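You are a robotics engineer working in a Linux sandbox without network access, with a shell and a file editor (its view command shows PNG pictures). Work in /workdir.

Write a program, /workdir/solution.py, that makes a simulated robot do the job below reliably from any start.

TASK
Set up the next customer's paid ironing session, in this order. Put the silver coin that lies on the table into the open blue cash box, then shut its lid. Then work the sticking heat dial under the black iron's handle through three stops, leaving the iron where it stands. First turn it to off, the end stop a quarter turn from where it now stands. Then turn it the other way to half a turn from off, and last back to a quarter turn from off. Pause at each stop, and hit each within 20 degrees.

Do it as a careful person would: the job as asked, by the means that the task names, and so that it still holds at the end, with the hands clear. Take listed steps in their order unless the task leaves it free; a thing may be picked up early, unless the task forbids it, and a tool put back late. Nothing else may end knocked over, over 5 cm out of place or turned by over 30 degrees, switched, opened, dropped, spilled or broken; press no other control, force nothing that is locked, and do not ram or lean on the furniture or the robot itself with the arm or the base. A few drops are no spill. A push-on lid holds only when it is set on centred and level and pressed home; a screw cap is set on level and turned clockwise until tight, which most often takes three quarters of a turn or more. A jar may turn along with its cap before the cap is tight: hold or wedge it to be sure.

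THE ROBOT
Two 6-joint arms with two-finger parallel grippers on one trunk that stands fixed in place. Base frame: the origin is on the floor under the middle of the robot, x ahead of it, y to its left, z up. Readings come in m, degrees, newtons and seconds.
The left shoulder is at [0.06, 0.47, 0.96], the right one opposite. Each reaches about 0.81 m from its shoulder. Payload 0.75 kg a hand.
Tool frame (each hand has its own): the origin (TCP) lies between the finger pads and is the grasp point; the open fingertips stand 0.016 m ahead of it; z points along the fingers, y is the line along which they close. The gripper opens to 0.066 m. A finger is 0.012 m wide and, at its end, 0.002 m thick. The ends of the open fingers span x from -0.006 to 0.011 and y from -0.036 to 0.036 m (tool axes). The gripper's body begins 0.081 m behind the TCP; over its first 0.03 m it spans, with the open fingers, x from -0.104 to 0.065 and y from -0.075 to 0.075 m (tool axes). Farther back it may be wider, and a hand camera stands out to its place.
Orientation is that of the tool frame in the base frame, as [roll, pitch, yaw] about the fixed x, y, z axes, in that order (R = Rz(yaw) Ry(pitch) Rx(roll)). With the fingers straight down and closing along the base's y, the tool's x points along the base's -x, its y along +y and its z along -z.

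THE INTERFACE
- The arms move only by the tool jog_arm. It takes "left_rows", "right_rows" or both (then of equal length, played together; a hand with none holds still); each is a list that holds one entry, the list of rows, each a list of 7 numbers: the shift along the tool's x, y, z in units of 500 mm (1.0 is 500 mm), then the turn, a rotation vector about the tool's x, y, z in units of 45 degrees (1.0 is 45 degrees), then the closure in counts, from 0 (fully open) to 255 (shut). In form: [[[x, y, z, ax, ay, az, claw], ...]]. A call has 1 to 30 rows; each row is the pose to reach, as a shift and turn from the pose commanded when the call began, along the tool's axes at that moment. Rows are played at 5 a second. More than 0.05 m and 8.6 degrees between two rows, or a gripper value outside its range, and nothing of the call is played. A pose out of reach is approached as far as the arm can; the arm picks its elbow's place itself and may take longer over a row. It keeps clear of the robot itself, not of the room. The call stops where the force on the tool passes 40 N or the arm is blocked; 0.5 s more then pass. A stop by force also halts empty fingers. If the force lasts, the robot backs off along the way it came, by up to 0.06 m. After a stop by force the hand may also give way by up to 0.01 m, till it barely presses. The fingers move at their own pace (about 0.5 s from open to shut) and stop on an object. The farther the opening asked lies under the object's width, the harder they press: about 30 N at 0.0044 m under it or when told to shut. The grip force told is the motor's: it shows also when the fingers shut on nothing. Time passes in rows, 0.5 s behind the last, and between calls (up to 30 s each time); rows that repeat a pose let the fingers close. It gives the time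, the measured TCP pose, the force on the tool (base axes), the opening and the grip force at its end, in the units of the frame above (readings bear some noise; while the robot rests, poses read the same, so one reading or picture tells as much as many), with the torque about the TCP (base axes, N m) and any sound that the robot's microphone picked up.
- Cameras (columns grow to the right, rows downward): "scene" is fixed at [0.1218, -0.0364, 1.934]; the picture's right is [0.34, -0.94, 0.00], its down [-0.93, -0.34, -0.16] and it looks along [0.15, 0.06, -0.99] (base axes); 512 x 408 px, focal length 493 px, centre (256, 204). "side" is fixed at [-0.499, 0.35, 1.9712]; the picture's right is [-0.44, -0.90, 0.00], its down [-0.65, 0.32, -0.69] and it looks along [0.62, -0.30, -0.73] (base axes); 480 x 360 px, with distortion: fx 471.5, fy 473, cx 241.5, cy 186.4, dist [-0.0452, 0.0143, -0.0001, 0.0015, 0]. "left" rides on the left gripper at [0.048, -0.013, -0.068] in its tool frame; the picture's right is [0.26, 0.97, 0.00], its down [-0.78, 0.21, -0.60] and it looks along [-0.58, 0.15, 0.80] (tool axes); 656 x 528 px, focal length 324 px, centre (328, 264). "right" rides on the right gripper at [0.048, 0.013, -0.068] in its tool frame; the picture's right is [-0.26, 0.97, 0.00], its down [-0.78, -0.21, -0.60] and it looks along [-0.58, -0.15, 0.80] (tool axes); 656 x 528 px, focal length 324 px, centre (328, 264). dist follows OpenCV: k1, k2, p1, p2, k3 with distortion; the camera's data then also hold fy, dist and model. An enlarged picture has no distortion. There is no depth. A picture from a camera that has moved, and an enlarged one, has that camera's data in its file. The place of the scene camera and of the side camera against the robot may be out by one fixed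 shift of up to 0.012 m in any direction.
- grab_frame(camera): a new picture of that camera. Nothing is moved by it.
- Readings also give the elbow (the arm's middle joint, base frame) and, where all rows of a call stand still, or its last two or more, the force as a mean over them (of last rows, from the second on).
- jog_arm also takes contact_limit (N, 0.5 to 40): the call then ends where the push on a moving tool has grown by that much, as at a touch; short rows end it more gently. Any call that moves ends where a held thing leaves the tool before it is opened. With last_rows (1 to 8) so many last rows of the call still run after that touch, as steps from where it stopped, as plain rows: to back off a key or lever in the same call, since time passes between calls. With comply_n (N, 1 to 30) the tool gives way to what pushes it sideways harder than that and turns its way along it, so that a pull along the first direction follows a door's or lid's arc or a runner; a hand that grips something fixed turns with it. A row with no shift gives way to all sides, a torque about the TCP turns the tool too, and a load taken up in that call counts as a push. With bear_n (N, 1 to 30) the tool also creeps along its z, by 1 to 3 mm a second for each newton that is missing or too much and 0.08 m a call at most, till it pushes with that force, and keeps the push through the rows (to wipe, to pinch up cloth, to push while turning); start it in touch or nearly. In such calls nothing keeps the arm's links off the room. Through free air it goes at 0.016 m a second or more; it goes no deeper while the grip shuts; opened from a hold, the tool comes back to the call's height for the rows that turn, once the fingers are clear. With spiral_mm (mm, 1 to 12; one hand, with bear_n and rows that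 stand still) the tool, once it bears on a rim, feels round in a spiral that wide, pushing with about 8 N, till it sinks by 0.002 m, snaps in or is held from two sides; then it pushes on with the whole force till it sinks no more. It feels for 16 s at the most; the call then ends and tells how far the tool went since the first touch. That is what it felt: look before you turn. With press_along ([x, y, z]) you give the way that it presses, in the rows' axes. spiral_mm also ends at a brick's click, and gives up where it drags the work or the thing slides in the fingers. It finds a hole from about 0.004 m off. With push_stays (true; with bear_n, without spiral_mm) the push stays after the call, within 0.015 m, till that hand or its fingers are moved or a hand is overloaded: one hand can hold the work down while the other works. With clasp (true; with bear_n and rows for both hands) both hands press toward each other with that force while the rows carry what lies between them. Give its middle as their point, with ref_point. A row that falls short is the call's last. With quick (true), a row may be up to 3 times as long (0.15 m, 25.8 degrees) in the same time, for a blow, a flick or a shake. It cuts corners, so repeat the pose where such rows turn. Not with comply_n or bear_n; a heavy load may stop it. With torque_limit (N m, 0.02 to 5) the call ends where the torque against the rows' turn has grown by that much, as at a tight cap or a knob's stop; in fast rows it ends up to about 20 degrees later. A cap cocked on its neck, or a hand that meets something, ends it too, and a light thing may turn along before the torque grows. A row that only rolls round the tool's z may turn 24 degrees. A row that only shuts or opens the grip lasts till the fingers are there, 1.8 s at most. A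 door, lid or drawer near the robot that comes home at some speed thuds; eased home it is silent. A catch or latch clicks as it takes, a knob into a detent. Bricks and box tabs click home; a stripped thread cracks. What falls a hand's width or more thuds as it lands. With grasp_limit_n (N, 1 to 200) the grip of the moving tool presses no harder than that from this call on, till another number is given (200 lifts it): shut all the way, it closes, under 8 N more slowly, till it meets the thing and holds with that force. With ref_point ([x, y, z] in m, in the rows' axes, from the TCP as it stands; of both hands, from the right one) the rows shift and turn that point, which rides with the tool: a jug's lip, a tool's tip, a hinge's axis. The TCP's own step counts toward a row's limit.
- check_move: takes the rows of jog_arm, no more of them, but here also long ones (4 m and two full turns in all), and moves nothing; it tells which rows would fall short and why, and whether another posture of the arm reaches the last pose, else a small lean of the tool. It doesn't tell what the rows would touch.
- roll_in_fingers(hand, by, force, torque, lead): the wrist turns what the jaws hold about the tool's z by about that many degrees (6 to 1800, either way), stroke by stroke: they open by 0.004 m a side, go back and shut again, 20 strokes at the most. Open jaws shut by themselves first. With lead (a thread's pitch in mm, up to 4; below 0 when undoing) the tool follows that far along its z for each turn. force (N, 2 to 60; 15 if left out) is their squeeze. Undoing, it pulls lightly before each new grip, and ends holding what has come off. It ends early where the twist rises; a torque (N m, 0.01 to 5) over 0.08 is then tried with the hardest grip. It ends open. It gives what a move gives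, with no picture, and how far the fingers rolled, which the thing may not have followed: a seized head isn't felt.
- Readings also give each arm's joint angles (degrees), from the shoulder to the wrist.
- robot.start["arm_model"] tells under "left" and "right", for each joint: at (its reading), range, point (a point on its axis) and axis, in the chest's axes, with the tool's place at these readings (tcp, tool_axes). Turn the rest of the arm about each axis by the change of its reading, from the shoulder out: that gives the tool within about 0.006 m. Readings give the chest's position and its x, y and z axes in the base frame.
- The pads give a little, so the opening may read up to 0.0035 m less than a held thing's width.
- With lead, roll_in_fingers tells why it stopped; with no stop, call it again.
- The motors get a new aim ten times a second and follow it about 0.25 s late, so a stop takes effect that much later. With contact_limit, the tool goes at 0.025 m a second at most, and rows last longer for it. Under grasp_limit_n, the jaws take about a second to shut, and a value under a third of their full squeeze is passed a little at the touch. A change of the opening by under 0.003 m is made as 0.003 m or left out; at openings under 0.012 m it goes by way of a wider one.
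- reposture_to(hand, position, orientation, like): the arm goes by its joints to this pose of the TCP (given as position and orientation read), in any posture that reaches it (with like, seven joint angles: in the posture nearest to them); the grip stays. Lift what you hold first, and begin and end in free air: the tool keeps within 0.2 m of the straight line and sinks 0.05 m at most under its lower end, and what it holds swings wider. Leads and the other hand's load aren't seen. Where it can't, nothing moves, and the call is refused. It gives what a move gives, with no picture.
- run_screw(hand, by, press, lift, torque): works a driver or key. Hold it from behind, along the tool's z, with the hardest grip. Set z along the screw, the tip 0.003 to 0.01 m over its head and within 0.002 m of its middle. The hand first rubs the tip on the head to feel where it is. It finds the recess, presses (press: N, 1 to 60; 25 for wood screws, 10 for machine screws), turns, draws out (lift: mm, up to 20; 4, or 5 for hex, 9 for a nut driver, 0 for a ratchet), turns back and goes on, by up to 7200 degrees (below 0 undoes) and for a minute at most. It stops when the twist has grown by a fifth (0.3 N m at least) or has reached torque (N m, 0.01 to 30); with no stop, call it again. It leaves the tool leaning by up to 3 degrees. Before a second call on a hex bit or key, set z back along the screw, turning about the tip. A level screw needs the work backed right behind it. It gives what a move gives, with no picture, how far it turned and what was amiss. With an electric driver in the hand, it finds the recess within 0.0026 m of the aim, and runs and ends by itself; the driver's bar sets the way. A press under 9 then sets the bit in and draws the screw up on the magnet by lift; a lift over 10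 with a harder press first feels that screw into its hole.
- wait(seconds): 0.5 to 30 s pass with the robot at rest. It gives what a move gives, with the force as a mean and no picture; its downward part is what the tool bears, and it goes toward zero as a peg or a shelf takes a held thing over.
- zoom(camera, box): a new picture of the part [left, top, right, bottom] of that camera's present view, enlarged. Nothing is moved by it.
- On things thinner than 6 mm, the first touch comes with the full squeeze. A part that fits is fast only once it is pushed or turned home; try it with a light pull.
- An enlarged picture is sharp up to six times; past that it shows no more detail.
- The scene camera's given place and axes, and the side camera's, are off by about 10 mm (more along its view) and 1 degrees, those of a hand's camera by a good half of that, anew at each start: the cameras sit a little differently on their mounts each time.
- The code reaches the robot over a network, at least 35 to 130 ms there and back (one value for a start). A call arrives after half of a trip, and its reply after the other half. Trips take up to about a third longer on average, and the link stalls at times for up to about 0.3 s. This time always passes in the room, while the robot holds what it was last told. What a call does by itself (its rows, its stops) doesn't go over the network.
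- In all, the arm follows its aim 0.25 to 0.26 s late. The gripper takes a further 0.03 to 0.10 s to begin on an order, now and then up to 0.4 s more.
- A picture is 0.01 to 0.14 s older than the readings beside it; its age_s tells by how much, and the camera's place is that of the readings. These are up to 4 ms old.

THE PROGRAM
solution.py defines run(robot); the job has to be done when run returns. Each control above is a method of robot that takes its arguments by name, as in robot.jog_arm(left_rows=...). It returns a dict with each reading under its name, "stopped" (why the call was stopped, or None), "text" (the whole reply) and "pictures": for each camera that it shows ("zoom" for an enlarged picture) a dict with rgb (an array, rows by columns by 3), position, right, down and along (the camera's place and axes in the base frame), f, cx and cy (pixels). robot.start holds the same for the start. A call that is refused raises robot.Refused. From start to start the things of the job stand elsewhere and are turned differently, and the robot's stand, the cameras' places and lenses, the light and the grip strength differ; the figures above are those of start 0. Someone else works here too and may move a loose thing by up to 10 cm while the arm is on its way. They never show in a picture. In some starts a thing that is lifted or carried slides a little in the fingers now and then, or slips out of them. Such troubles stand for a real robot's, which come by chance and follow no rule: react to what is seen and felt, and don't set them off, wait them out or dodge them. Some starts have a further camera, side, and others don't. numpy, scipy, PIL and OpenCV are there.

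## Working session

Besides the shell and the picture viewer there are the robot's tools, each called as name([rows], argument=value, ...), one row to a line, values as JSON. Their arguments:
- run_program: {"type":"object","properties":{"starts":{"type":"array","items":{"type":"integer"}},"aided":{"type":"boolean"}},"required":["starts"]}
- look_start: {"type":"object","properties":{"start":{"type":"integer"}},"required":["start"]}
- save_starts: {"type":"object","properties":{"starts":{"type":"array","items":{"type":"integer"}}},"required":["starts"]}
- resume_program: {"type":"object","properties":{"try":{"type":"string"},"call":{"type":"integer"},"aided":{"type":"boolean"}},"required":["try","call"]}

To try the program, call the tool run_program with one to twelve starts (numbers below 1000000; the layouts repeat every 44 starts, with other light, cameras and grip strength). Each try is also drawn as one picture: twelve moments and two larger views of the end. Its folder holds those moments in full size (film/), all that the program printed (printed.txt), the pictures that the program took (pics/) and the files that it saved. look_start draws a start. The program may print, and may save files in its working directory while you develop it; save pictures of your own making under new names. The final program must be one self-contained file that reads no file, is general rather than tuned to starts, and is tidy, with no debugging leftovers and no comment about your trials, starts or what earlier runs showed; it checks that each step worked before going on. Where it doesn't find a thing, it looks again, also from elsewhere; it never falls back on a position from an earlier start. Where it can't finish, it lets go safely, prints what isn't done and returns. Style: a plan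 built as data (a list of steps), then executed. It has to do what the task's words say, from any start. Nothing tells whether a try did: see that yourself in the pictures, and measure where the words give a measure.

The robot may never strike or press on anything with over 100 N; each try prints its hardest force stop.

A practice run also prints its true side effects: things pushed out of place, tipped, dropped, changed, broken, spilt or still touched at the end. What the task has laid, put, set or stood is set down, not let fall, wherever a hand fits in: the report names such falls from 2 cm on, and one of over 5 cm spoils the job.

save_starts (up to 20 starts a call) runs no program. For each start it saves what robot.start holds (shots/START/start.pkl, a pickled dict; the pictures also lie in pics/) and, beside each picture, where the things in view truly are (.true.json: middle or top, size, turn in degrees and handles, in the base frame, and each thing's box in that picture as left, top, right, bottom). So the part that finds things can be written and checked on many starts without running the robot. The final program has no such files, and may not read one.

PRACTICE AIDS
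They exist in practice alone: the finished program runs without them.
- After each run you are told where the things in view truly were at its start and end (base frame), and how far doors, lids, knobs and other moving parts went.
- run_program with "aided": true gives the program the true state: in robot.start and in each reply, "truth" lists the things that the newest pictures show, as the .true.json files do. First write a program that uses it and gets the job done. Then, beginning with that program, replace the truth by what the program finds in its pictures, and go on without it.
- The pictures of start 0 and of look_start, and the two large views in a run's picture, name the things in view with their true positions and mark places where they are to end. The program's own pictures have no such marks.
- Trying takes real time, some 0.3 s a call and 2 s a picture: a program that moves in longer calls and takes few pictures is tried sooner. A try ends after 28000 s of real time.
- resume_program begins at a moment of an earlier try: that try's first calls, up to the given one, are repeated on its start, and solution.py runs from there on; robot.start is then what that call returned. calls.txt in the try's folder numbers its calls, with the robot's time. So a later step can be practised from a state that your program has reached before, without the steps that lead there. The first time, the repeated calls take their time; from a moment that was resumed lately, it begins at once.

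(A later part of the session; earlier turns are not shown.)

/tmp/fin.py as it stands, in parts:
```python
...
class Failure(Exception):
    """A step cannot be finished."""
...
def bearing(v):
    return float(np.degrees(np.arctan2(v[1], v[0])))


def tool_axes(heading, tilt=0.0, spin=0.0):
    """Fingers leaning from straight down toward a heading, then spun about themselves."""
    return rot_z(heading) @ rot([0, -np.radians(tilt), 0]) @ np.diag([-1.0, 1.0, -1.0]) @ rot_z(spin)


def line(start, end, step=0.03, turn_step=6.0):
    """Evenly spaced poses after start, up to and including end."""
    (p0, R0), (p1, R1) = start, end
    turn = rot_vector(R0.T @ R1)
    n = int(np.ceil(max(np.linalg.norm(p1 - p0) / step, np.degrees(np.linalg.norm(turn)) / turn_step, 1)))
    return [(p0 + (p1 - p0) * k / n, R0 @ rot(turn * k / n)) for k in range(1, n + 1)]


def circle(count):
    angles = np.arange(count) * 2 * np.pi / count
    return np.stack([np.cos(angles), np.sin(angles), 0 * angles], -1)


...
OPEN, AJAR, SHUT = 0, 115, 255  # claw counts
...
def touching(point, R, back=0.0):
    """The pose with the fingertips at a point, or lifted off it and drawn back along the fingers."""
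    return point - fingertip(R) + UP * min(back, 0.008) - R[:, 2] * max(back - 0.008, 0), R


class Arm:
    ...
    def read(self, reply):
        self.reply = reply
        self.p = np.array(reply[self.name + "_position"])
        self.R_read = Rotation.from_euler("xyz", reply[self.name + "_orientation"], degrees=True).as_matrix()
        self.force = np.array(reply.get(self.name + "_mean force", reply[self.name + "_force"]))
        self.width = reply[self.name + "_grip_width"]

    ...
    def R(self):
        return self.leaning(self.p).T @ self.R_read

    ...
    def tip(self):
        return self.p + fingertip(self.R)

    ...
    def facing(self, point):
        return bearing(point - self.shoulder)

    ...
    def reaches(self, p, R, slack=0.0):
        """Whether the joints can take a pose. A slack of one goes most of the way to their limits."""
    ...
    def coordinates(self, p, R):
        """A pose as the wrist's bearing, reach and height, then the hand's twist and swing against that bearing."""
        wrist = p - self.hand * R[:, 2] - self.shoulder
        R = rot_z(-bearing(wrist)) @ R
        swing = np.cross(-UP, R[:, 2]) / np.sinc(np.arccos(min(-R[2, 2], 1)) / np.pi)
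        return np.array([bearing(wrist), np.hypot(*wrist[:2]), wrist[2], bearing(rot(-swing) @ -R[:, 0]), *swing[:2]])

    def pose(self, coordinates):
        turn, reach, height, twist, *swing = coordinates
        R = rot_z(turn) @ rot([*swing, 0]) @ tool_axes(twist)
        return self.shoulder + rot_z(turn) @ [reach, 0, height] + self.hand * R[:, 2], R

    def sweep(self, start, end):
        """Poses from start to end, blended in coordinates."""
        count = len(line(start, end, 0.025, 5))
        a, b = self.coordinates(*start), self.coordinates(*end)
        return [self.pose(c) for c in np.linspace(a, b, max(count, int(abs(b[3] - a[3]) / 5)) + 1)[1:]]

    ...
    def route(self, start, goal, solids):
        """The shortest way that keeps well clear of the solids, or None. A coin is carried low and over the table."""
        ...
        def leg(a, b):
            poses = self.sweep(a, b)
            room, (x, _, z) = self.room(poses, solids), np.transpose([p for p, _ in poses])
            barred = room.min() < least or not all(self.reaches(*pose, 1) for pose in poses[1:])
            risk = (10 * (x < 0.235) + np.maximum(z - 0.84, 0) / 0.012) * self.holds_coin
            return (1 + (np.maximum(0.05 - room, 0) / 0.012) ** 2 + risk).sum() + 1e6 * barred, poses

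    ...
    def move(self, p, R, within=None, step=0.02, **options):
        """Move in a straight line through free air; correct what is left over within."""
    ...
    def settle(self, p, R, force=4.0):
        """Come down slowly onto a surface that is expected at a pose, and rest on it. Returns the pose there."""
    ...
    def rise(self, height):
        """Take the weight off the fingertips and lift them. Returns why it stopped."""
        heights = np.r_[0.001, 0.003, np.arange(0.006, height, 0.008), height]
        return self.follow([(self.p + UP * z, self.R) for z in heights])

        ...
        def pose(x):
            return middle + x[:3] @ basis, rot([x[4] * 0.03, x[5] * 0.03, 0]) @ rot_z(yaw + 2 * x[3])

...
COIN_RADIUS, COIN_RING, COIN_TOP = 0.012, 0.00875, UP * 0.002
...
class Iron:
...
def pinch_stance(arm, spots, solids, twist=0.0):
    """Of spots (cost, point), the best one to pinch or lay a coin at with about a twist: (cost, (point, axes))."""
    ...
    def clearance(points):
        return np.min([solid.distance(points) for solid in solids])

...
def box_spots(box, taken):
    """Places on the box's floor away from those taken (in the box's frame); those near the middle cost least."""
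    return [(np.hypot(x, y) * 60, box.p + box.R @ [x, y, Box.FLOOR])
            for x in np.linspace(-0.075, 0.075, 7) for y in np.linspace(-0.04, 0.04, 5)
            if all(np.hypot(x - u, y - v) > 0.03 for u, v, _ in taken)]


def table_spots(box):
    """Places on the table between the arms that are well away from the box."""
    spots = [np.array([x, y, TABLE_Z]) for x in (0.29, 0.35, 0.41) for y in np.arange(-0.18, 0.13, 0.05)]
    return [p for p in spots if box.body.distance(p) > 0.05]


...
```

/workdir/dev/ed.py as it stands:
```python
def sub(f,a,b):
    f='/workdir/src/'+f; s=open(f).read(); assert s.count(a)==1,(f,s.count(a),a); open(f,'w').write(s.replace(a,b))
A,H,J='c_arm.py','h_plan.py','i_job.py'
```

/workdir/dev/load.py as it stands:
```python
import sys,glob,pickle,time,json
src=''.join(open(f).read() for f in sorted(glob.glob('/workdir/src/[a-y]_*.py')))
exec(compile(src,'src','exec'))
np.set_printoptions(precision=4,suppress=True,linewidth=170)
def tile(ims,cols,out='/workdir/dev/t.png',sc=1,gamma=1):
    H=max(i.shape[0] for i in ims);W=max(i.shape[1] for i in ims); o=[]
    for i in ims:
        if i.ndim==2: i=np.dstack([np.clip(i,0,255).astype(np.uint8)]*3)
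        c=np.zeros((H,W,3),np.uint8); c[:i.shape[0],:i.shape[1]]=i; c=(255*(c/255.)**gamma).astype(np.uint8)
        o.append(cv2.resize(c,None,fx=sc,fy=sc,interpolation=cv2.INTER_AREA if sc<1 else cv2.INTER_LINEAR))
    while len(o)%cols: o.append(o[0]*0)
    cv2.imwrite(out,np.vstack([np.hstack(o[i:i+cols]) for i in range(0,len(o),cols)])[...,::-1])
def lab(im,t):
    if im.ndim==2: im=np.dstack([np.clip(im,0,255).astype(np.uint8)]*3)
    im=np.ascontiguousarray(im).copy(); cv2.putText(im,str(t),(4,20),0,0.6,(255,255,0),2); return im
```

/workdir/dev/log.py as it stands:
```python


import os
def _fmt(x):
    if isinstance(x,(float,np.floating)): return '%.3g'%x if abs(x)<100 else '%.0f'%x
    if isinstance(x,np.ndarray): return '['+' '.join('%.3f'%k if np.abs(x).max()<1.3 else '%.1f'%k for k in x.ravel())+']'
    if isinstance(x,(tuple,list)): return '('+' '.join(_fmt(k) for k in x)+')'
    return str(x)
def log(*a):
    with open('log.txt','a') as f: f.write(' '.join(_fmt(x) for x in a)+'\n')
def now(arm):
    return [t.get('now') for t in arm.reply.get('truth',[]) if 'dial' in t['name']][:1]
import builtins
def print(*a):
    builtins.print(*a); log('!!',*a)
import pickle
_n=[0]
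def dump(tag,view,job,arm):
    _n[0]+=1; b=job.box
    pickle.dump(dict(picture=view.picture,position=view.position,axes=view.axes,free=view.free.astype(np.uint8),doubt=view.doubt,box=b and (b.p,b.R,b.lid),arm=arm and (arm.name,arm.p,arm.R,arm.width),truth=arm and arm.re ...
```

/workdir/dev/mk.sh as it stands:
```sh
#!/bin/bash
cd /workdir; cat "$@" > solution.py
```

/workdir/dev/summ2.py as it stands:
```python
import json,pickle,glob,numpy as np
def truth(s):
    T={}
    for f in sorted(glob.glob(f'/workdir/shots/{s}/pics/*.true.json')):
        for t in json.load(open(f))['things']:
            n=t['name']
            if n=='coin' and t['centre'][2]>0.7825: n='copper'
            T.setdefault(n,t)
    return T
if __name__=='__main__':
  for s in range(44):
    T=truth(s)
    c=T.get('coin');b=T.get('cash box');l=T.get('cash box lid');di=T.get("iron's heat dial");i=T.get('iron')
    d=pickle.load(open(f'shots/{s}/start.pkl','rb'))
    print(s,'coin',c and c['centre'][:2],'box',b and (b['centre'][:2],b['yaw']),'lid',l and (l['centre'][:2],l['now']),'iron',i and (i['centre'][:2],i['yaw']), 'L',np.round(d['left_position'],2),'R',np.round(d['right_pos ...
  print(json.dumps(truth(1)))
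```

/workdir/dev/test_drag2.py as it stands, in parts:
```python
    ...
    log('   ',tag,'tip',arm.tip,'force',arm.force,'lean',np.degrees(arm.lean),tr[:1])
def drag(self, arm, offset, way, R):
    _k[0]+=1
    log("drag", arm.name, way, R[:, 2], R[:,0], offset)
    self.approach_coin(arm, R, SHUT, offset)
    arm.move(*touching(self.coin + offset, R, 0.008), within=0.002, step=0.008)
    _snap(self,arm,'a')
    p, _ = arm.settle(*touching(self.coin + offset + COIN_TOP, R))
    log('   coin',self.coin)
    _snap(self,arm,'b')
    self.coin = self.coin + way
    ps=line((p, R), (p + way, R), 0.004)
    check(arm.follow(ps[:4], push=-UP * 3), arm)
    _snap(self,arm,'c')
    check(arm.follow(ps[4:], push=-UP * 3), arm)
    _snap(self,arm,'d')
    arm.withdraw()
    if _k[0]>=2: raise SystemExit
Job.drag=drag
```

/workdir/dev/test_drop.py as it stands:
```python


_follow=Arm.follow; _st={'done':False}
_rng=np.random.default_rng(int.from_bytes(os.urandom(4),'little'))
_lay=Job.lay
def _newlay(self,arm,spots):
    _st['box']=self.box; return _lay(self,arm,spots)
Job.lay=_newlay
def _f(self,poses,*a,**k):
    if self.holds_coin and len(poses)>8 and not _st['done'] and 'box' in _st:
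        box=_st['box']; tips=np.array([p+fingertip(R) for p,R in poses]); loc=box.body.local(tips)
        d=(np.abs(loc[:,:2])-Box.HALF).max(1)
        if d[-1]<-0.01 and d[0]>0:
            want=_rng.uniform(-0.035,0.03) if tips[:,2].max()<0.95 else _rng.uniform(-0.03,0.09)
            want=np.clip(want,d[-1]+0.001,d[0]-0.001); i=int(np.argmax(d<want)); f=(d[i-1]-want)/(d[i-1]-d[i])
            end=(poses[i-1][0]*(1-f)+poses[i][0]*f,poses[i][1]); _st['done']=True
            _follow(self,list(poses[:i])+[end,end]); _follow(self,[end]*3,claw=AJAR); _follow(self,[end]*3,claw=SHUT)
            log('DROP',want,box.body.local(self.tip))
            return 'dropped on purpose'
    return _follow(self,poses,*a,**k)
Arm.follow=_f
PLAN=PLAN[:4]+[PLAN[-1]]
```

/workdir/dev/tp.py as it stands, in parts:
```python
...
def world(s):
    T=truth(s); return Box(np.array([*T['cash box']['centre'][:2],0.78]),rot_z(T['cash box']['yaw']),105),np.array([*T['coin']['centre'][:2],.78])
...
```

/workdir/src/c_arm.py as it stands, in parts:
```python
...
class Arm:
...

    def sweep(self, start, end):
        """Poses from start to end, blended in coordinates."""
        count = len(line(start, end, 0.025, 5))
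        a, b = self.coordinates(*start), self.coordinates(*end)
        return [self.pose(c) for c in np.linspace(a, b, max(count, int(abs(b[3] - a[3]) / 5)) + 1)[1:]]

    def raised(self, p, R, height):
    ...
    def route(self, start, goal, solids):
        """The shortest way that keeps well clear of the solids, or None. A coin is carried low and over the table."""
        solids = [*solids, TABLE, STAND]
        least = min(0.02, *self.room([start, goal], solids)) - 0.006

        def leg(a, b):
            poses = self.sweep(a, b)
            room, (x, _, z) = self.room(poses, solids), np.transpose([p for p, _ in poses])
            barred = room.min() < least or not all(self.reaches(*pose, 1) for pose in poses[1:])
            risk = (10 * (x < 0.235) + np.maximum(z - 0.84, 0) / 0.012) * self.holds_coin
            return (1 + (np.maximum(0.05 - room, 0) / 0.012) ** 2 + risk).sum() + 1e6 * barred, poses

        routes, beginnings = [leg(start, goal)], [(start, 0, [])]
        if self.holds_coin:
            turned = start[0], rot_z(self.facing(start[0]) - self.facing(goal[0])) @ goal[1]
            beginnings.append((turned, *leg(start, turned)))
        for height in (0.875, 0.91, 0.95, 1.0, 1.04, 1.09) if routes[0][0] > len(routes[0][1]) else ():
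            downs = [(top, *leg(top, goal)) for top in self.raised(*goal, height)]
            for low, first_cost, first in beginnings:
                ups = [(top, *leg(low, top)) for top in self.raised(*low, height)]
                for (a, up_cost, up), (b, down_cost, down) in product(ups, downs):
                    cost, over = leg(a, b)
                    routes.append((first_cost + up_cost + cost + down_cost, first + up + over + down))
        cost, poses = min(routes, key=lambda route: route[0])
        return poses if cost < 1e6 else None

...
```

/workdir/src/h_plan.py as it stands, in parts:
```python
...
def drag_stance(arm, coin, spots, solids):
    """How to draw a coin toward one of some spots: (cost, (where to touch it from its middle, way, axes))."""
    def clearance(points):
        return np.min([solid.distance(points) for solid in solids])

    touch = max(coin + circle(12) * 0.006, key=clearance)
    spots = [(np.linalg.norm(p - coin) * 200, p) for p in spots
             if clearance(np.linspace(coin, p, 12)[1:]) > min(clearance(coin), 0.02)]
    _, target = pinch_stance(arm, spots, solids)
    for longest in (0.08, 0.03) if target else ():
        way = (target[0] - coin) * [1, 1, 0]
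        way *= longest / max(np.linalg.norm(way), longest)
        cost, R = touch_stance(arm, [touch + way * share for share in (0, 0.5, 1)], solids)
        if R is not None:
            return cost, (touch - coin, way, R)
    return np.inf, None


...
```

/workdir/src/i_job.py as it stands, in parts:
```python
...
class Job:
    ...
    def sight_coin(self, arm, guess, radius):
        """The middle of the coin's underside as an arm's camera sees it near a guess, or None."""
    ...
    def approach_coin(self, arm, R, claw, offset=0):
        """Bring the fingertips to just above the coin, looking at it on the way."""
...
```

View /workdir/dev/t.png

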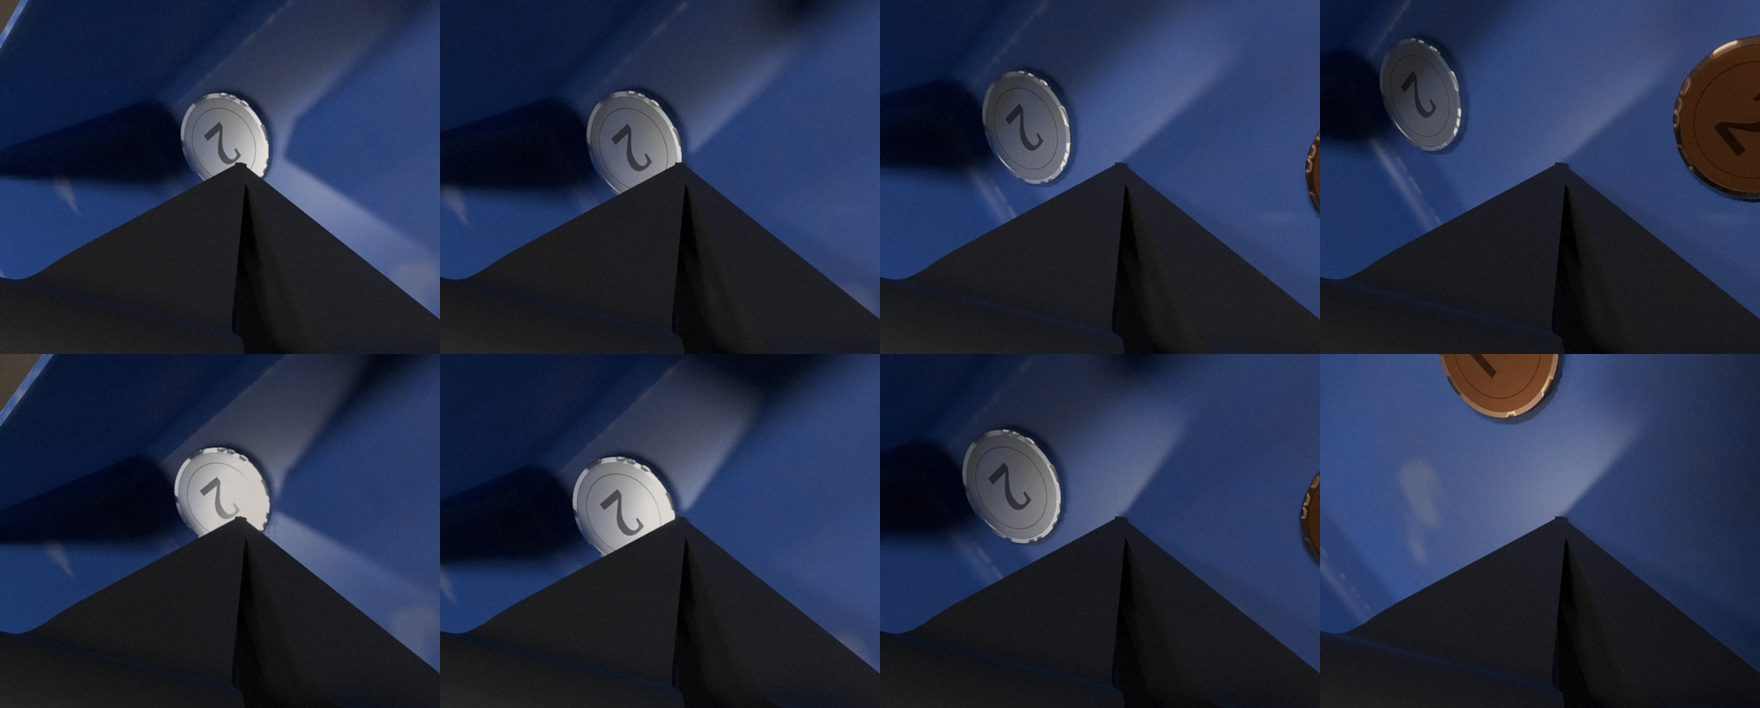

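```bash
cd /workdir/dev && cat > /tmp/e.py <<'EOF'
import sys; sys.path.insert(0,'/workdir/dev')
from ed import *
sub(J,'''    def drag(self, arm, offset, way, R):
        """Draw the coin out of a cramped place under the shut fingertips."""
        log("drag", arm.name, way, R[:, 2])
        self.approach_coin(arm, R, SHUT, offset)
        arm.move(*touching(self.coin + offset, R, 0.008), within=0.002, step=0.008)
        p, _ = arm.settle(*touching(self.coin + offset + COIN_TOP, R))
        self.coin = self.coin + way
''','''    def drag(self, arm, offset, way, R):
        """Draw the coin out of a cramped place under the shut fingertips."""
        log("drag", arm.name, way, R[:, 2])
        self.approach_coin(arm, R, SHUT, offset)
        aim = self.coin + offset + COIN_TOP
        for _ in range(4):
            arm.move(*touching(aim, R, 0.008), within=0.002, step=0.008)
            p, _ = arm.settle(*touching(aim, R))
            seen = self.sight_coin(arm, arm.tip, 0.02)
            log("  on coin", seen is not None and (seen - arm.tip) * 1000)
            if seen is None or np.linalg.norm((seen - arm.tip)[:2]) < 0.007:  # the fingers cover it, or nearly
                break
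            aim = np.r_[(aim + seen + offset / 2 - arm.tip)[:2], arm.tip[2] + 0.002]
            arm.rise(0.008)
        else:
            raise Failure("the fingers do not come to rest on the coin")
        self.coin = self.coin + way
''')
sub(H,'''    touch = max(coin + circle(12) * 0.006, key=clearance)
''','''    outward = max(circle(12), key=lambda way: clearance(coin + way * 0.006))
    coin = coin + outward * max(COIN_RADIUS - clearance(coin), 0)  # it cannot truly lie nearer to a wall
    touch = coin + outward * 0.006
''')
EOF
python3 /tmp/e.py; cat tp.py | head -60; cat test_drag.py | head -30
```

```text
from tb import *
r=FR(); r.start=pickle.load(open('/workdir/shots/1/start.pkl','rb')); arms=[Arm(r,'left'),Arm(r,'right')]
def world(s):
    T=truth(s); return Box(np.array([*T['cash box']['centre'][:2],0.78]),rot_z(T['cash box']['yaw']),105),np.array([*T['coin']['centre'][:2],.78])
if __name__=='__main__':
  for s in [int(k) for k in sys.argv[1:]] or range(1,44):
    box,C=world(s); t=time.time(); o=''
    for a in arms:
        c,st=pinch_stance(a,[(0,C)],box.solids); c2,st2=pinch_stance(a,box_spots(box,[]),box.solids)
        o+=' %s %.0f+%.0f'%(a.name[0].upper(),c,c2)
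        if st2 and c2<76:
            if not st or c>75: c,st=pinch_stance(a,[(0,p) for p in table_spots(box)],box.solids)
            if not st: continue
            _,st2=pinch_stance(a,box_spots(box,[]),box.solids,a.coordinates(*touching(*st))[3])
            a.claw=SHUT; a.width=0.023; t=time.time()
            P=a.route(touching(*st,0.05),touching(*st2,0.08),box.solids)
            if P is None: o+=' NOROUTE'; continue
            z=np.array([p[2] for p,_ in P]); over=np.array([box.body.distance(np.r_[p[:2],0.8])<0 for p,_ in P])
            o+=' [n%d z%.3f over%d room%.0f x%.2f %.1fs]'%(len(P),z.max(),over.sum(),a.room(P,box.solids).min()*1e3,min(p[0] for p,_ in P),time.time()-t)
    print(s,o)


def _truth(arm):
    arm.look()
    c=[t for t in arm.reply.get('truth',[]) if t['name']=='coin']
    return c
def _try(job):
    job.handicap[job.arms[0]]=500
    arm=job.locate_coin()
    sign=1
    for tilt,spin,direction,force in [(48,60,180,3),(48,60,0,3),(48,90,180,3),(48,90,0,3),(48,60,180,7),(48,60,90,3),(48,30,0,3),(48,0,180,3),(40,60,180,3),(32,60,0,3),(40,90,180,3),(32,90,0,3),(48,120,180,3)]:
        o=[(reach_in(arm,job.coin,tool_axes(arm.facing(job.coin)+d,tilt,k*spin),job.solids,0)+abs(d)/10,arm.facing(job.coin)+d,k) for d in range(-60,61,15) for k in (1,-1)]
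        c,h,k=min(o)
        if c==np.inf: log('skip',tilt,spin); continue
        R=tool_axes(h,tilt,k*spin)
        job.approach_coin(arm,R,SHUT)
        c0=job.coin
        arm.move(*touching(job.coin,R,0.008),within=0.002,step=0.008)
        p,_=arm.settle(*touching(job.coin+COIN_TOP,R))
        rest=(arm.tip-c0)*1000
        way=rot_z(h+direction)[:,0]*0.012
        arm.follow(line((p,R),(p+way,R),0.004)+[(p+way,R)],push=-UP*force)
        went=(arm.tip-c0)*1000-rest
        arm.withdraw()
        job.coin=c0+way/2
        job.approach_coin(arm,R,SHUT)
        log('DRAG',tilt,spin,direction,force,'rest',rest.round(1),'tip went',went.round(1),'coin went',((job.coin-c0)*1000).round(1))
        arm.withdraw()
PLAN=PLAN[:2]+[Step("test",_try,(),1),PLAN[-1]]
```

```bash
cd /workdir/dev && ./mk.sh src/[a-i]_*.py dev/log.py; head -20 tb.py; cat > tv.py <<'EOF'
from tp import *
for s in (1,3,7,8,12,17,20,24,32,38,40):
    box,C=world(s); a=arms[0]
    c,st=pinch_stance(a,[(0,C)],box.solids); 
    if not st or c>75: c,st=pinch_stance(a,[(0,p) for p in table_spots(box)],box.solids)
    _,st2=pinch_stance(a,box_spots(box,[]),box.solids,a.coordinates(*touching(*st))[3])
    if st2 is None: print(s,'none',box.p,bearing(box.R[:,0])); continue
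    a.claw=SHUT; a.width=0.023
    S,G=touching(*st,0.05),touching(*st2,0.072)
    P=a.route(S,G,box.solids); z=np.array([p[2] for p,_ in P])
    best=None
    for x in np.arange(0.2,0.7,0.04):
      for y in np.arange(-0.1,0.5,0.04):
        for h in (0.875,0.91):
          for R in (S[1],G[1],tool_axes(a.facing(np.array([x,y,0])))):
            V=(np.array([x,y,h]),R)
            if not a.reaches(*V) or a.room([V],box.solids)[0]<0.02: continue
            Q=a.sweep(S,V)+a.sweep(V,G)
            room=a.room(Q,box.solids).min()
            if all(a.reaches(*q,1) for q in Q) and (best is None or room>best[0]): best=(room,x,y,h,len(Q))
    print(s,box.p.round(2),round(bearing(box.R[:,0])),'from',st[0].round(2),'zmax %.3f'%z.max(),'goalroom %.3f'%a.room([G],box.solids)[0],best and np.round(best,3))
EOF
time python3 tv.py
```

```text
from load import *
from summ2 import truth
class FR: pass
def handview(d,name):
    r=FR(); r.start=d; a=Arm(r,name); return a.view(d['pictures'][name])
def draw(v,b,tag):
    im=v.rgb.copy(); im[v.free<.5]//=2; im[...,0][v.free<.5]+=60
    if b:
        for q in v.project(b.edges(v)[0]): cv2.circle(im,tuple(np.round(q-.5).astype(int)),2 if v.size[0]>600 else 1,(255,255,0),-1)
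    return lab(im,tag)
def report(s,v,b,T,t):
    B=T['cash box']; f=getattr(v,'fits',[])
    if b is None: print(s,'NONE',[round(x[0]) for x in f[:2]]); return False
    e=(b.p-[*B['centre'][:2],.78])*1e3; dy=wrap(bearing(b.R[:,0])-B['yaw'])
    if b.lid==0: dy=wrap(2*dy)/2
    other=[x[0] for x in f if np.linalg.norm(x[1].p-b.p)>0.015 or x[1].lid!=b.lid or abs(wrap(bearing(x[1].R[:,0])-bearing(b.R[:,0])))>8]
    ok=np.linalg.norm(e)<50 and abs(dy)<6 and abs(b.lid-T['cash box lid']['now'])<5
    print(s,'' if ok else 'BAD','%.0f/%.0f'%(f[0][0],max(other,default=0)),e.round(0),'%.1f'%dy,b.lid,'%.1fs'%t,end=' | '); return ok
if __name__=='__main__':
  cam=sys.argv[1]; ims=[]
1 [0.37 0.25 0.78] 159 from [ 0.29 -0.03  0.78] zmax 1.040 goalroom 0.051 [-0.033  0.56   0.22   0.91  30.   ]
3 [0.34 0.35 0.78] -105 from [0.48 0.05 0.78] zmax 1.040 goalroom 0.053 [ 0.043  0.2    0.22   0.91  32.   ]
7 [0.42 0.27 0.78] 107 from [ 0.34 -0.1   0.78] zmax 1.000 goalroom 0.051 [ 0.044  0.48   0.1    0.91  19.   ]
8 [0.37 0.31 0.78] 144 from [0.3  0.07 0.78] zmax 1.040 goalroom 0.053 [-0.004  0.48   0.1    0.91  33.   ]
12 [0.37 0.31 0.78] -128 from [0.31 0.1  0.78] zmax 1.000 goalroom 0.053 [ 0.043  0.24   0.18   0.91  27.   ]
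17 [0.36 0.28 0.78] -178 from [ 0.29 -0.08  0.78] zmax 1.040 goalroom 0.050 [-0.018  0.64   0.26   0.875 43.   ]
20 [0.37 0.28 0.78] 121 from [0.34 0.02 0.78] zmax 1.040 goalroom 0.052 [ 0.021  0.48   0.06   0.91  18.   ]
24 [0.38 0.26 0.78] 168 from [ 0.29 -0.08  0.78] zmax 1.040 goalroom 0.053 [-0.032  0.6    0.14   0.875 34.   ]
32 [0.35 0.36 0.78] -108 from [0.44 0.08 0.78] zmax 1.040 goalroom 0.051 [ 0.041  0.24   0.22   0.91  34.   ]
38 [0.34 0.31 0.78] -112 from [0.32 0.02 0.78] zmax 1.000 goalroom 0.048 [ 0.048  0.24   0.22   0.91  17.   ]cat: 'src/[a-i]_*.py': No such file or directory
Traceback (most recent call last):
  File "/workdir/dev/tv.py", line 6, in <module>
    _,st2=pinch_stance(a,box_spots(box,[]),box.solids,a.coordinates(*touching(*st))[3])
                                                                     ~~~~~~~~^^^^^
TypeError: load.touching() argument after * must be an iterable, not NoneType

real	1m20.422s
user	1m20.351s
sys	0m0.212s
```

```bash
cd /workdir && cp -r src /tmp/src_bak && cat > /tmp/e.py <<'EOF'
import sys; sys.path.insert(0,'/workdir/dev')
from ed import *
sub(A,'''                for (a, up_cost, up), (b, down_cost, down) in product(ups, downs):
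                    cost, over = leg(a, b)
''','''                for (a, up_cost, up), (b, down_cost, down), bulge in product(ups, downs, bulges):
                    cost, over = leg(a, b, bulge)
''')
sub(A,'''        def leg(a, b):
            poses = self.sweep(a, b)
''','''        def leg(a, b, bulge=0.0):
            poses = self.sweep(a, b, bulge)
''')
sub(A,'''        routes, beginnings = [leg(start, goal)], [(start, 0, [])]
        if self.holds_coin:
''','''        routes, beginnings, bulges = [leg(start, goal)], [(start, 0, [])], [0]
        if self.holds_coin:
            bulges += [-0.12, -0.06, 0.06, 0.12]
''')
sub(A,'''    def sweep(self, start, end):
        """Poses from start to end, blended in coordinates."""
        count = len(line(start, end, 0.025, 5))
        a, b = self.coordinates(*start), self.coordinates(*end)
        return [self.pose(c) for c in np.linspace(a, b, max(count, int(abs(b[3] - a[3]) / 5)) + 1)[1:]]
''','''    def sweep(self, start, end, bulge=0.0):
        """Poses from start to end, blended in coordinates, with a bulge in the wrist's reach."""
        a, b = self.coordinates(*start), self.coordinates(*end)
        count = max(len(line(start, end, 0.025, 5)), int(abs(b[3] - a[3]) / 5)) + int(abs(bulge) / 0.025)
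        way = np.linspace(a, b, count + 1)
        way[:, 1] += bulge * np.sin(np.linspace(0, np.pi, count + 1))
        return [self.pose(c) for c in way[1:]]
''')
EOF
dev/mk.sh src/[a-i]_*.py dev/log.py; cat dev/load.py; (cd dev; python3 tp.py 1 3 7 8 12 17 20 24 32 38 2 4 5 6 9 10); python3 /tmp/e.py; dev/mk.sh src/[a-i]_*.py dev/log.py; (cd dev; python3 tp.py 1 3 7 8 12 17 20 24 32 38 2 4 5 6 9 10)
```

```text
import sys,glob,pickle,time,json
src=''.join(open(f).read() for f in sorted(glob.glob('/workdir/src/[a-y]_*.py')))
exec(compile(src,'src','exec'))
np.set_printoptions(precision=4,suppress=True,linewidth=170)
def tile(ims,cols,out='/workdir/dev/t.png',sc=1,gamma=1):
    H=max(i.shape[0] for i in ims);W=max(i.shape[1] for i in ims); o=[]
    for i in ims:
        if i.ndim==2: i=np.dstack([np.clip(i,0,255).astype(np.uint8)]*3)
        c=np.zeros((H,W,3),np.uint8); c[:i.shape[0],:i.shape[1]]=i; c=(255*(c/255.)**gamma).astype(np.uint8)
        o.append(cv2.resize(c,None,fx=sc,fy=sc,interpolation=cv2.INTER_AREA if sc<1 else cv2.INTER_LINEAR))
    while len(o)%cols: o.append(o[0]*0)
    cv2.imwrite(out,np.vstack([np.hstack(o[i:i+cols]) for i in range(0,len(o),cols)])[...,::-1])
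def lab(im,t):
    if im.ndim==2: im=np.dstack([np.clip(im,0,255).astype(np.uint8)]*3)
    im=np.ascontiguousarray(im).copy(); cv2.putText(im,str(t),(4,20),0,0.6,(255,255,0),2); return im
1  L inf+26 [n42 z1.040 over11 room22 x0.28 0.3s] R 106+inf
3  L 12+36 [n55 z1.040 over13 room28 x0.34 0.4s] R 31+inf
7  L 28+15 [n26 z1.000 over11 room29 x0.28 0.3s] R 0+inf
8  L 26+21 [n38 z1.040 over16 room20 x0.29 0.3s] R 31+inf
12  L 28+34 [n47 z1.000 over12 room17 x0.30 0.4s] R 27+inf
17  L inf+29 [n44 z1.040 over11 room22 x0.26 0.4s] R 12+inf
20  L 42+18 [n26 z1.040 over14 room30 x0.32 0.3s] R 24+inf
24  L 101+26 [n39 z1.040 over11 room21 x0.25 0.3s] R 80+inf
32  L 2+36 [n56 z1.040 over13 room26 x0.35 0.4s] R 33+inf
38  L 0+35 [n33 z1.000 over12 room31 x0.32 0.3s] R 2+inf
2  L 41+19 [n12 z0.880 over6 room20 x0.35 0.3s] R 0+71 [n12 z0.877 over5 room22 x0.37 0.3s]
4  L 1+16 [n13 z0.880 over4 room20 x0.31 0.4s] R 0+inf
5  L 23+11 [n12 z0.880 over7 room26 x0.43 0.3s] R 34+inf
6  L 115+13 [n13 z0.880 over7 room27 x0.29 0.3s] R 0+inf
9  L 37+12 [n13 z0.880 over7 room20 x0.36 0.3s] R 10+inf
10  L 54+23 [n28 z0.880 over16 room20 x0.33 0.4s] R 9+107
1  L inf+26 [n42 z1.040 over11 room22 x0.28 1.4s] R 106+inf
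3  L 12+36 [n54 z1.000 over15 room22 x0.34 1.7s] R 31+inf
7  L 28+15 [n20 z0.880 over6 room24 x0.33 1.4s] R 0+inf
8  L 26+21 [n38 z1.040 over16 room20 x0.29 1.4s] R 31+inf
12  L 28+34 [n31 z0.880 over22 room17 x0.27 1.6s] R 27+inf
17  L inf+29 [n44 z1.040 over11 room22 x0.26 1.5s] R 12+inf
20  L 42+18 [n18 z0.880 over5 room25 x0.32 1.1s] R 24+inf
24  L 101+26 [n39 z1.040 over11 room21 x0.25 1.3s] R 80+inf
32  L 2+36 [n56 z1.000 over15 room19 x0.35 1.7s] R 33+inf
38  L 0+35 [n18 z0.880 over10 room16 x0.32 1.4s] R 2+inf
2  L 41+19 [n12 z0.880 over6 room20 x0.35 1.0s] R 0+71 [n12 z0.877 over5 room22 x0.37 1.2s]
4  L 1+16 [n13 z0.880 over4 room20 x0.31 1.6s] R 0+inf
5  L 23+11 [n12 z0.880 over7 room26 x0.43 1.1s] R 34+inf
6  L 115+13 [n13 z0.880 over7 room27 x0.29 1.1s] R 0+inf
9  L 37+12 [n13 z0.880 over7 room20 x0.36 1.1s] R 10+inf
10  L 54+23 [n32 z0.880 over26 room21 x0.31 1.7s] R 9+107
```

```bash
cd /workdir && grep DROP runs/047_start5[023]/log.txt; cat > dev/test_fix.py <<'EOF'

_rng=type('R',(),{'uniform':staticmethod(lambda a,b:_W[0])})()
_W=[0]
_run=run
def run(robot):
    p=robot.start['truth']; b=[t for t in p if t['name']=='cash box'][0]
    _W[0]=-0.0218 if abs(b['centre'][0]-0.44)<0.003 and abs(b['centre'][1]-0.16)<0.003 else 0.012
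    _run(robot)
EOF
dev/mk.sh src/[a-i]_*.py dev/log.py dev/test_drop.py dev/test_fix.py; python3 -c "
import pickle,json,glob
print(open(glob.glob('/workdir/shots/1/pics/*scene*.true.json')[0]).read()[:400])"
```

```text
runs/047_start50/log.txt:DROP -0.0218 [-0.102 -0.053 0.052]
runs/047_start52/log.txt:DROP 0.0536 [-0.082 0.135 0.215]
runs/047_start53/log.txt:DROP 0.00861 [-0.132 -0.086 0.045]
{"time_s": 0.0, "things": [{"name": "coin", "centre": [0.46, 0.048, 0.781], "size": [0.024, 0.024, 0.002], "yaw": -97.0, "tilt": 0, "foot_top_z": [0.78, 0.782], "box": [279, 224, 290, 235]}, {"name": "cash box", "centre": [0.367, 0.246, 0.806], "size": [0.25, 0.168, 0.053], "yaw": 159.0, "tilt": 0, "foot_top_z": [0.78, 0.833], "box": [133, 128, 258, 204]}, {"name": "cash box lid", "centre": [0.321
```

```bash
cd /workdir && sed -i 's/else 0.012/else 0.0086/' dev/test_fix.py && dev/mk.sh src/[a-i]_*.py dev/log.py dev/test_drop.py dev/test_fix.py
```

```text
(no output)
```

run_program(starts=[50,53,51,56], aided=true)

```text
start 50: the program ran to its end; ended at 302 s after 158 calls; force stops 0; side effects: coin was dropped, not set down; coin was let fall 6 cm into its place; picture: runs/049_start50/film.png
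truly, at the start (base frame, m): coin middle [0.455, -0.124, 0.781], turned -100.0 degrees; cash box middle [0.44, 0.16, 0.806], turned 29.0 degrees; cash box lid middle [0.377, 0.273, 0.914], turned to 105.0 degrees (shut 0.0, open 105.0); iron's heat dial middle [0.644, -0.172, 0.832], turned to 90.0 degrees (shut 0.0, open 270.0); coin middle [0.387, 0.136, 0.785], turned 38.0 degrees
truly, at the end (base frame, m): coin middle [0.388, 0.07, 0.785], turned -60.0 degrees; cash box middle [0.44, 0.16, 0.806], turned 29.0 degrees; cash box lid middle [0.377, 0.273, 0.914], turned to 105.0 degrees (shut 0.0, open 105.0); iron's heat dial middle [0.644, -0.172, 0.832], turned to 90.0 degrees (shut 0.0, open 270.0)
truly, parts that move: cash box lid turns from 0 (shut) to 105 (open) degrees: 105 at the start, 105 to 105 on the way, 105 at the end; iron's heat dial turns from 0 (shut) to 270 (open) degrees: 90 at the start, 90 to 90 on the way, 90 at the end
Trying to put the coin into the cash box: the left arm was stopped: dropped on purpose.
The coin fell into the box and could not be taken up again to be set down.
Done.

start 53: the program ran to its end; ended at 131 s after 69 calls; force stops 0; side effects: none; picture: runs/049_start53/film.png
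truly, at the start (base frame, m): coin middle [0.466, -0.04, 0.781], turned 12.0 degrees; cash box middle [0.36, 0.21, 0.806], turned 81.0 degrees; cash box lid middle [0.232, 0.23, 0.914], turned to 105.0 degrees (shut 0.0, open 105.0); iron's heat dial middle [0.62, -0.336, 0.832], turned to 90.0 degrees (shut 0.0, open 270.0); coin middle [0.346, 0.154, 0.785], turned 91.0 degrees
truly, at the end (base frame, m): coin middle [0.363, 0.208, 0.785], turned -34.0 degrees; cash box middle [0.36, 0.21, 0.806], turned 81.0 degrees; cash box lid middle [0.232, 0.23, 0.914], turned to 105.0 degrees (shut 0.0, open 105.0); iron's heat dial middle [0.62, -0.336, 0.832], turned to 90.0 degrees (shut 0.0, open 270.0)
truly, parts that move: cash box lid turns from 0 (shut) to 105 (open) degrees: 105 at the start, 105 to 105 on the way, 105 at the end; iron's heat dial turns from 0 (shut) to 270 (open) degrees: 90 at the start, 90 to 90 on the way, 90 at the end
Trying to put the coin into the cash box: the coin is not where it was.
Trying to put the coin into the cash box: the left arm was stopped: dropped on purpose.
Done.

start 51: the program ran to its end; ended at 125 s after 69 calls; force stops 0; side effects: none; picture: runs/049_start51/film.png
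truly, at the start (base frame, m): coin middle [0.342, -0.102, 0.781], turned -6.0 degrees; cash box middle [0.421, 0.273, 0.806], turned 107.0 degrees; cash box lid middle [0.296, 0.236, 0.914], turned to 105.0 degrees (shut 0.0, open 105.0); iron's heat dial middle [0.625, -0.262, 0.832], turned to 90.0 degrees (shut 0.0, open 270.0); coin middle [0.433, 0.216, 0.785], turned 116.0 degrees
truly, at the end (base frame, m): coin middle [0.426, 0.276, 0.785], turned 58.0 degrees; cash box middle [0.421, 0.273, 0.806], turned 107.0 degrees; cash box lid middle [0.297, 0.236, 0.914], turned to 105.0 degrees (shut 0.0, open 105.0); iron's heat dial middle [0.625, -0.262, 0.832], turned to 90.0 degrees (shut 0.0, open 270.0)
truly, parts that move: cash box lid turns from 0 (shut) to 105 (open) degrees: 105 at the start, 105 to 105 on the way, 105 at the end; iron's heat dial turns from 0 (shut) to 270 (open) degrees: 90 at the start, 90 to 90 on the way, 90 at the end
Trying to put the coin into the cash box: the left arm was stopped: dropped on purpose.
Done.

start 56: the program ran to its end; ended at 153 s after 59 calls; force stops 0; side effects: none; picture: runs/049_start56/film.png
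truly, at the start (base frame, m): coin middle [0.306, 0.104, 0.781], turned -13.0 degrees; cash box middle [0.366, 0.312, 0.806], turned -128.0 degrees; cash box lid middle [0.468, 0.232, 0.914], turned to 105.0 degrees (shut 0.0, open 105.0); iron's heat dial middle [0.583, -0.176, 0.832], turned to 90.0 degrees (shut 0.0, open 270.0); coin middle [0.406, 0.354, 0.785], turned -119.0 degrees
truly, at the end (base frame, m): coin middle [0.366, 0.316, 0.785], turned 9.0 degrees; cash box middle [0.366, 0.312, 0.806], turned -128.0 degrees; cash box lid middle [0.468, 0.232, 0.914], turned to 105.0 degrees (shut 0.0, open 105.0); iron's heat dial middle [0.583, -0.176, 0.832], turned to 90.0 degrees (shut 0.0, open 270.0)
truly, parts that move: cash box lid turns from 0 (shut) to 105 (open) degrees: 105 at the start, 105 to 105 on the way, 105 at the end; iron's heat dial turns from 0 (shut) to 270 (open) degrees: 90 at the start, 90 to 90 on the way, 90 at the end
Trying to put the coin into the cash box: the left arm was stopped: dropped on purpose.
Done.
```

```bash
cd /workdir && sed -n '/DROP/,$p' runs/049_start50/log.txt | grep -v "cost\|box \[\|inspect" | cut -c1-200
```

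```text
DROP -0.0218 [-0.100 -0.055 0.053]
!! Trying to put the coin into the cash box: the left arm was stopped: dropped on purpose.
  ring [0.375 0.063 0.795] [1.6 -2.5 0.0]
pinch left inf None [-0.100 -0.048 -0.012]
drag left [0.044 0.067 -0.000] [-0.150 -0.378 -0.914]
  ring [0.381 0.071 0.792] [1.5 -0.9 0.0]
  ring [0.380 0.071 0.792] [1.4 -1.3 0.0]
  ring [0.380 0.071 0.792] [1.6 -0.1 0.0]
  on coin [-5.4 -3.1 5.8]
  ring [0.379 0.072 0.788] [-0.3 -5.3 0.0]
pinch left inf None [-0.090 -0.041 -0.019]
drag left [0.045 0.066 -0.000] [-0.097 -0.258 -0.961]
  ring [0.382 0.071 0.793] [1.5 -2.0 0.0]
  ring [0.381 0.070 0.794] [2.0 -1.8 0.0]
  no ring ((0.176 [0.383 0.068 0.795]))
  on coin False
  ring [0.385 0.065 0.793] [0.9 -2.6 0.0]
pinch left inf None [-0.090 -0.051 -0.013]
drag left [0.039 0.070 -0.000] [-0.098 -0.258 -0.961]
  ring [0.384 0.068 0.793] [1.8 -1.9 0.0]
  ring [0.384 0.068 0.794] [1.7 -1.9 0.0]
  no ring ((0.166 [0.368 0.072 0.800]))
  on coin False
  ring [0.383 0.070 0.789] [0.0 -4.4 0.0]
pinch left inf None [-0.090 -0.046 -0.017]
drag left [0.042 0.068 -0.000] [-0.096 -0.258 -0.961]
  ring [0.386 0.070 0.793] [1.293 -1.149 0.000]
  ring [0.385 0.069 0.793] [1.9 -1.8 0.0]
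  no ring ((0.18 [0.385 0.064 0.789]))
  on coin False
  ring [0.384 0.067 0.794] [1.1 -3.4 0.0]
pinch left inf None [-0.090 -0.049 -0.013]
drag left [0.041 0.069 -0.000] [-0.180 -0.209 -0.961]
  ring [0.385 0.069 0.792] [2.1 -2.1 0.0]
  ring [0.385 0.069 0.793] [2.0 -1.7 0.0]
  no ring ((0.0611 [0.386 0.071 0.800]))
  on coin False
  ring [0.385 0.066 0.795] [1.8 -3.4 0.0]
!! The coin fell into the box and could not be taken up again to be set down.
!! Done.
```

```bash
cd /workdir && ls runs/049_start50/pics | grep png | tail -32 | tr '\n' ' '; python3 - <<'EOF'
from PIL import Image
import glob
fs=sorted(glob.glob('/workdir/runs/049_start50/pics/*zoom.png'))[-21:-5]
ims=[Image.open(f).resize((400,322)) for f in fs]
W=Image.new('RGB',(400*4,322*((len(ims)+3)//4)))
for i,m in enumerate(ims): W.paste(m,(400*(i%4),322*(i//4)))
W.save('/workdir/dev/t.png')
EOF
```

```text
055_zoom.png 058_zoom.png 061_zoom.png 068_zoom.png 076_zoom.png 087_left.png 089_zoom.png 093_zoom.png 095_zoom.png 101_zoom.png 106_left.png 109_zoom.png 112_zoom.png 115_zoom.png 120_zoom.png 125_left.png 128_zoom.png 131_zoom.png 134_zoom.png 140_zoom.png 145_left.png 147_zoom.png 152_zoom.png 155_zoom.png 161_zoom.png 165_left.png 168_zoom.png 171_zoom.png 173_zoom.png 180_zoom.png 184_left.png 187_zoom.png 
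```

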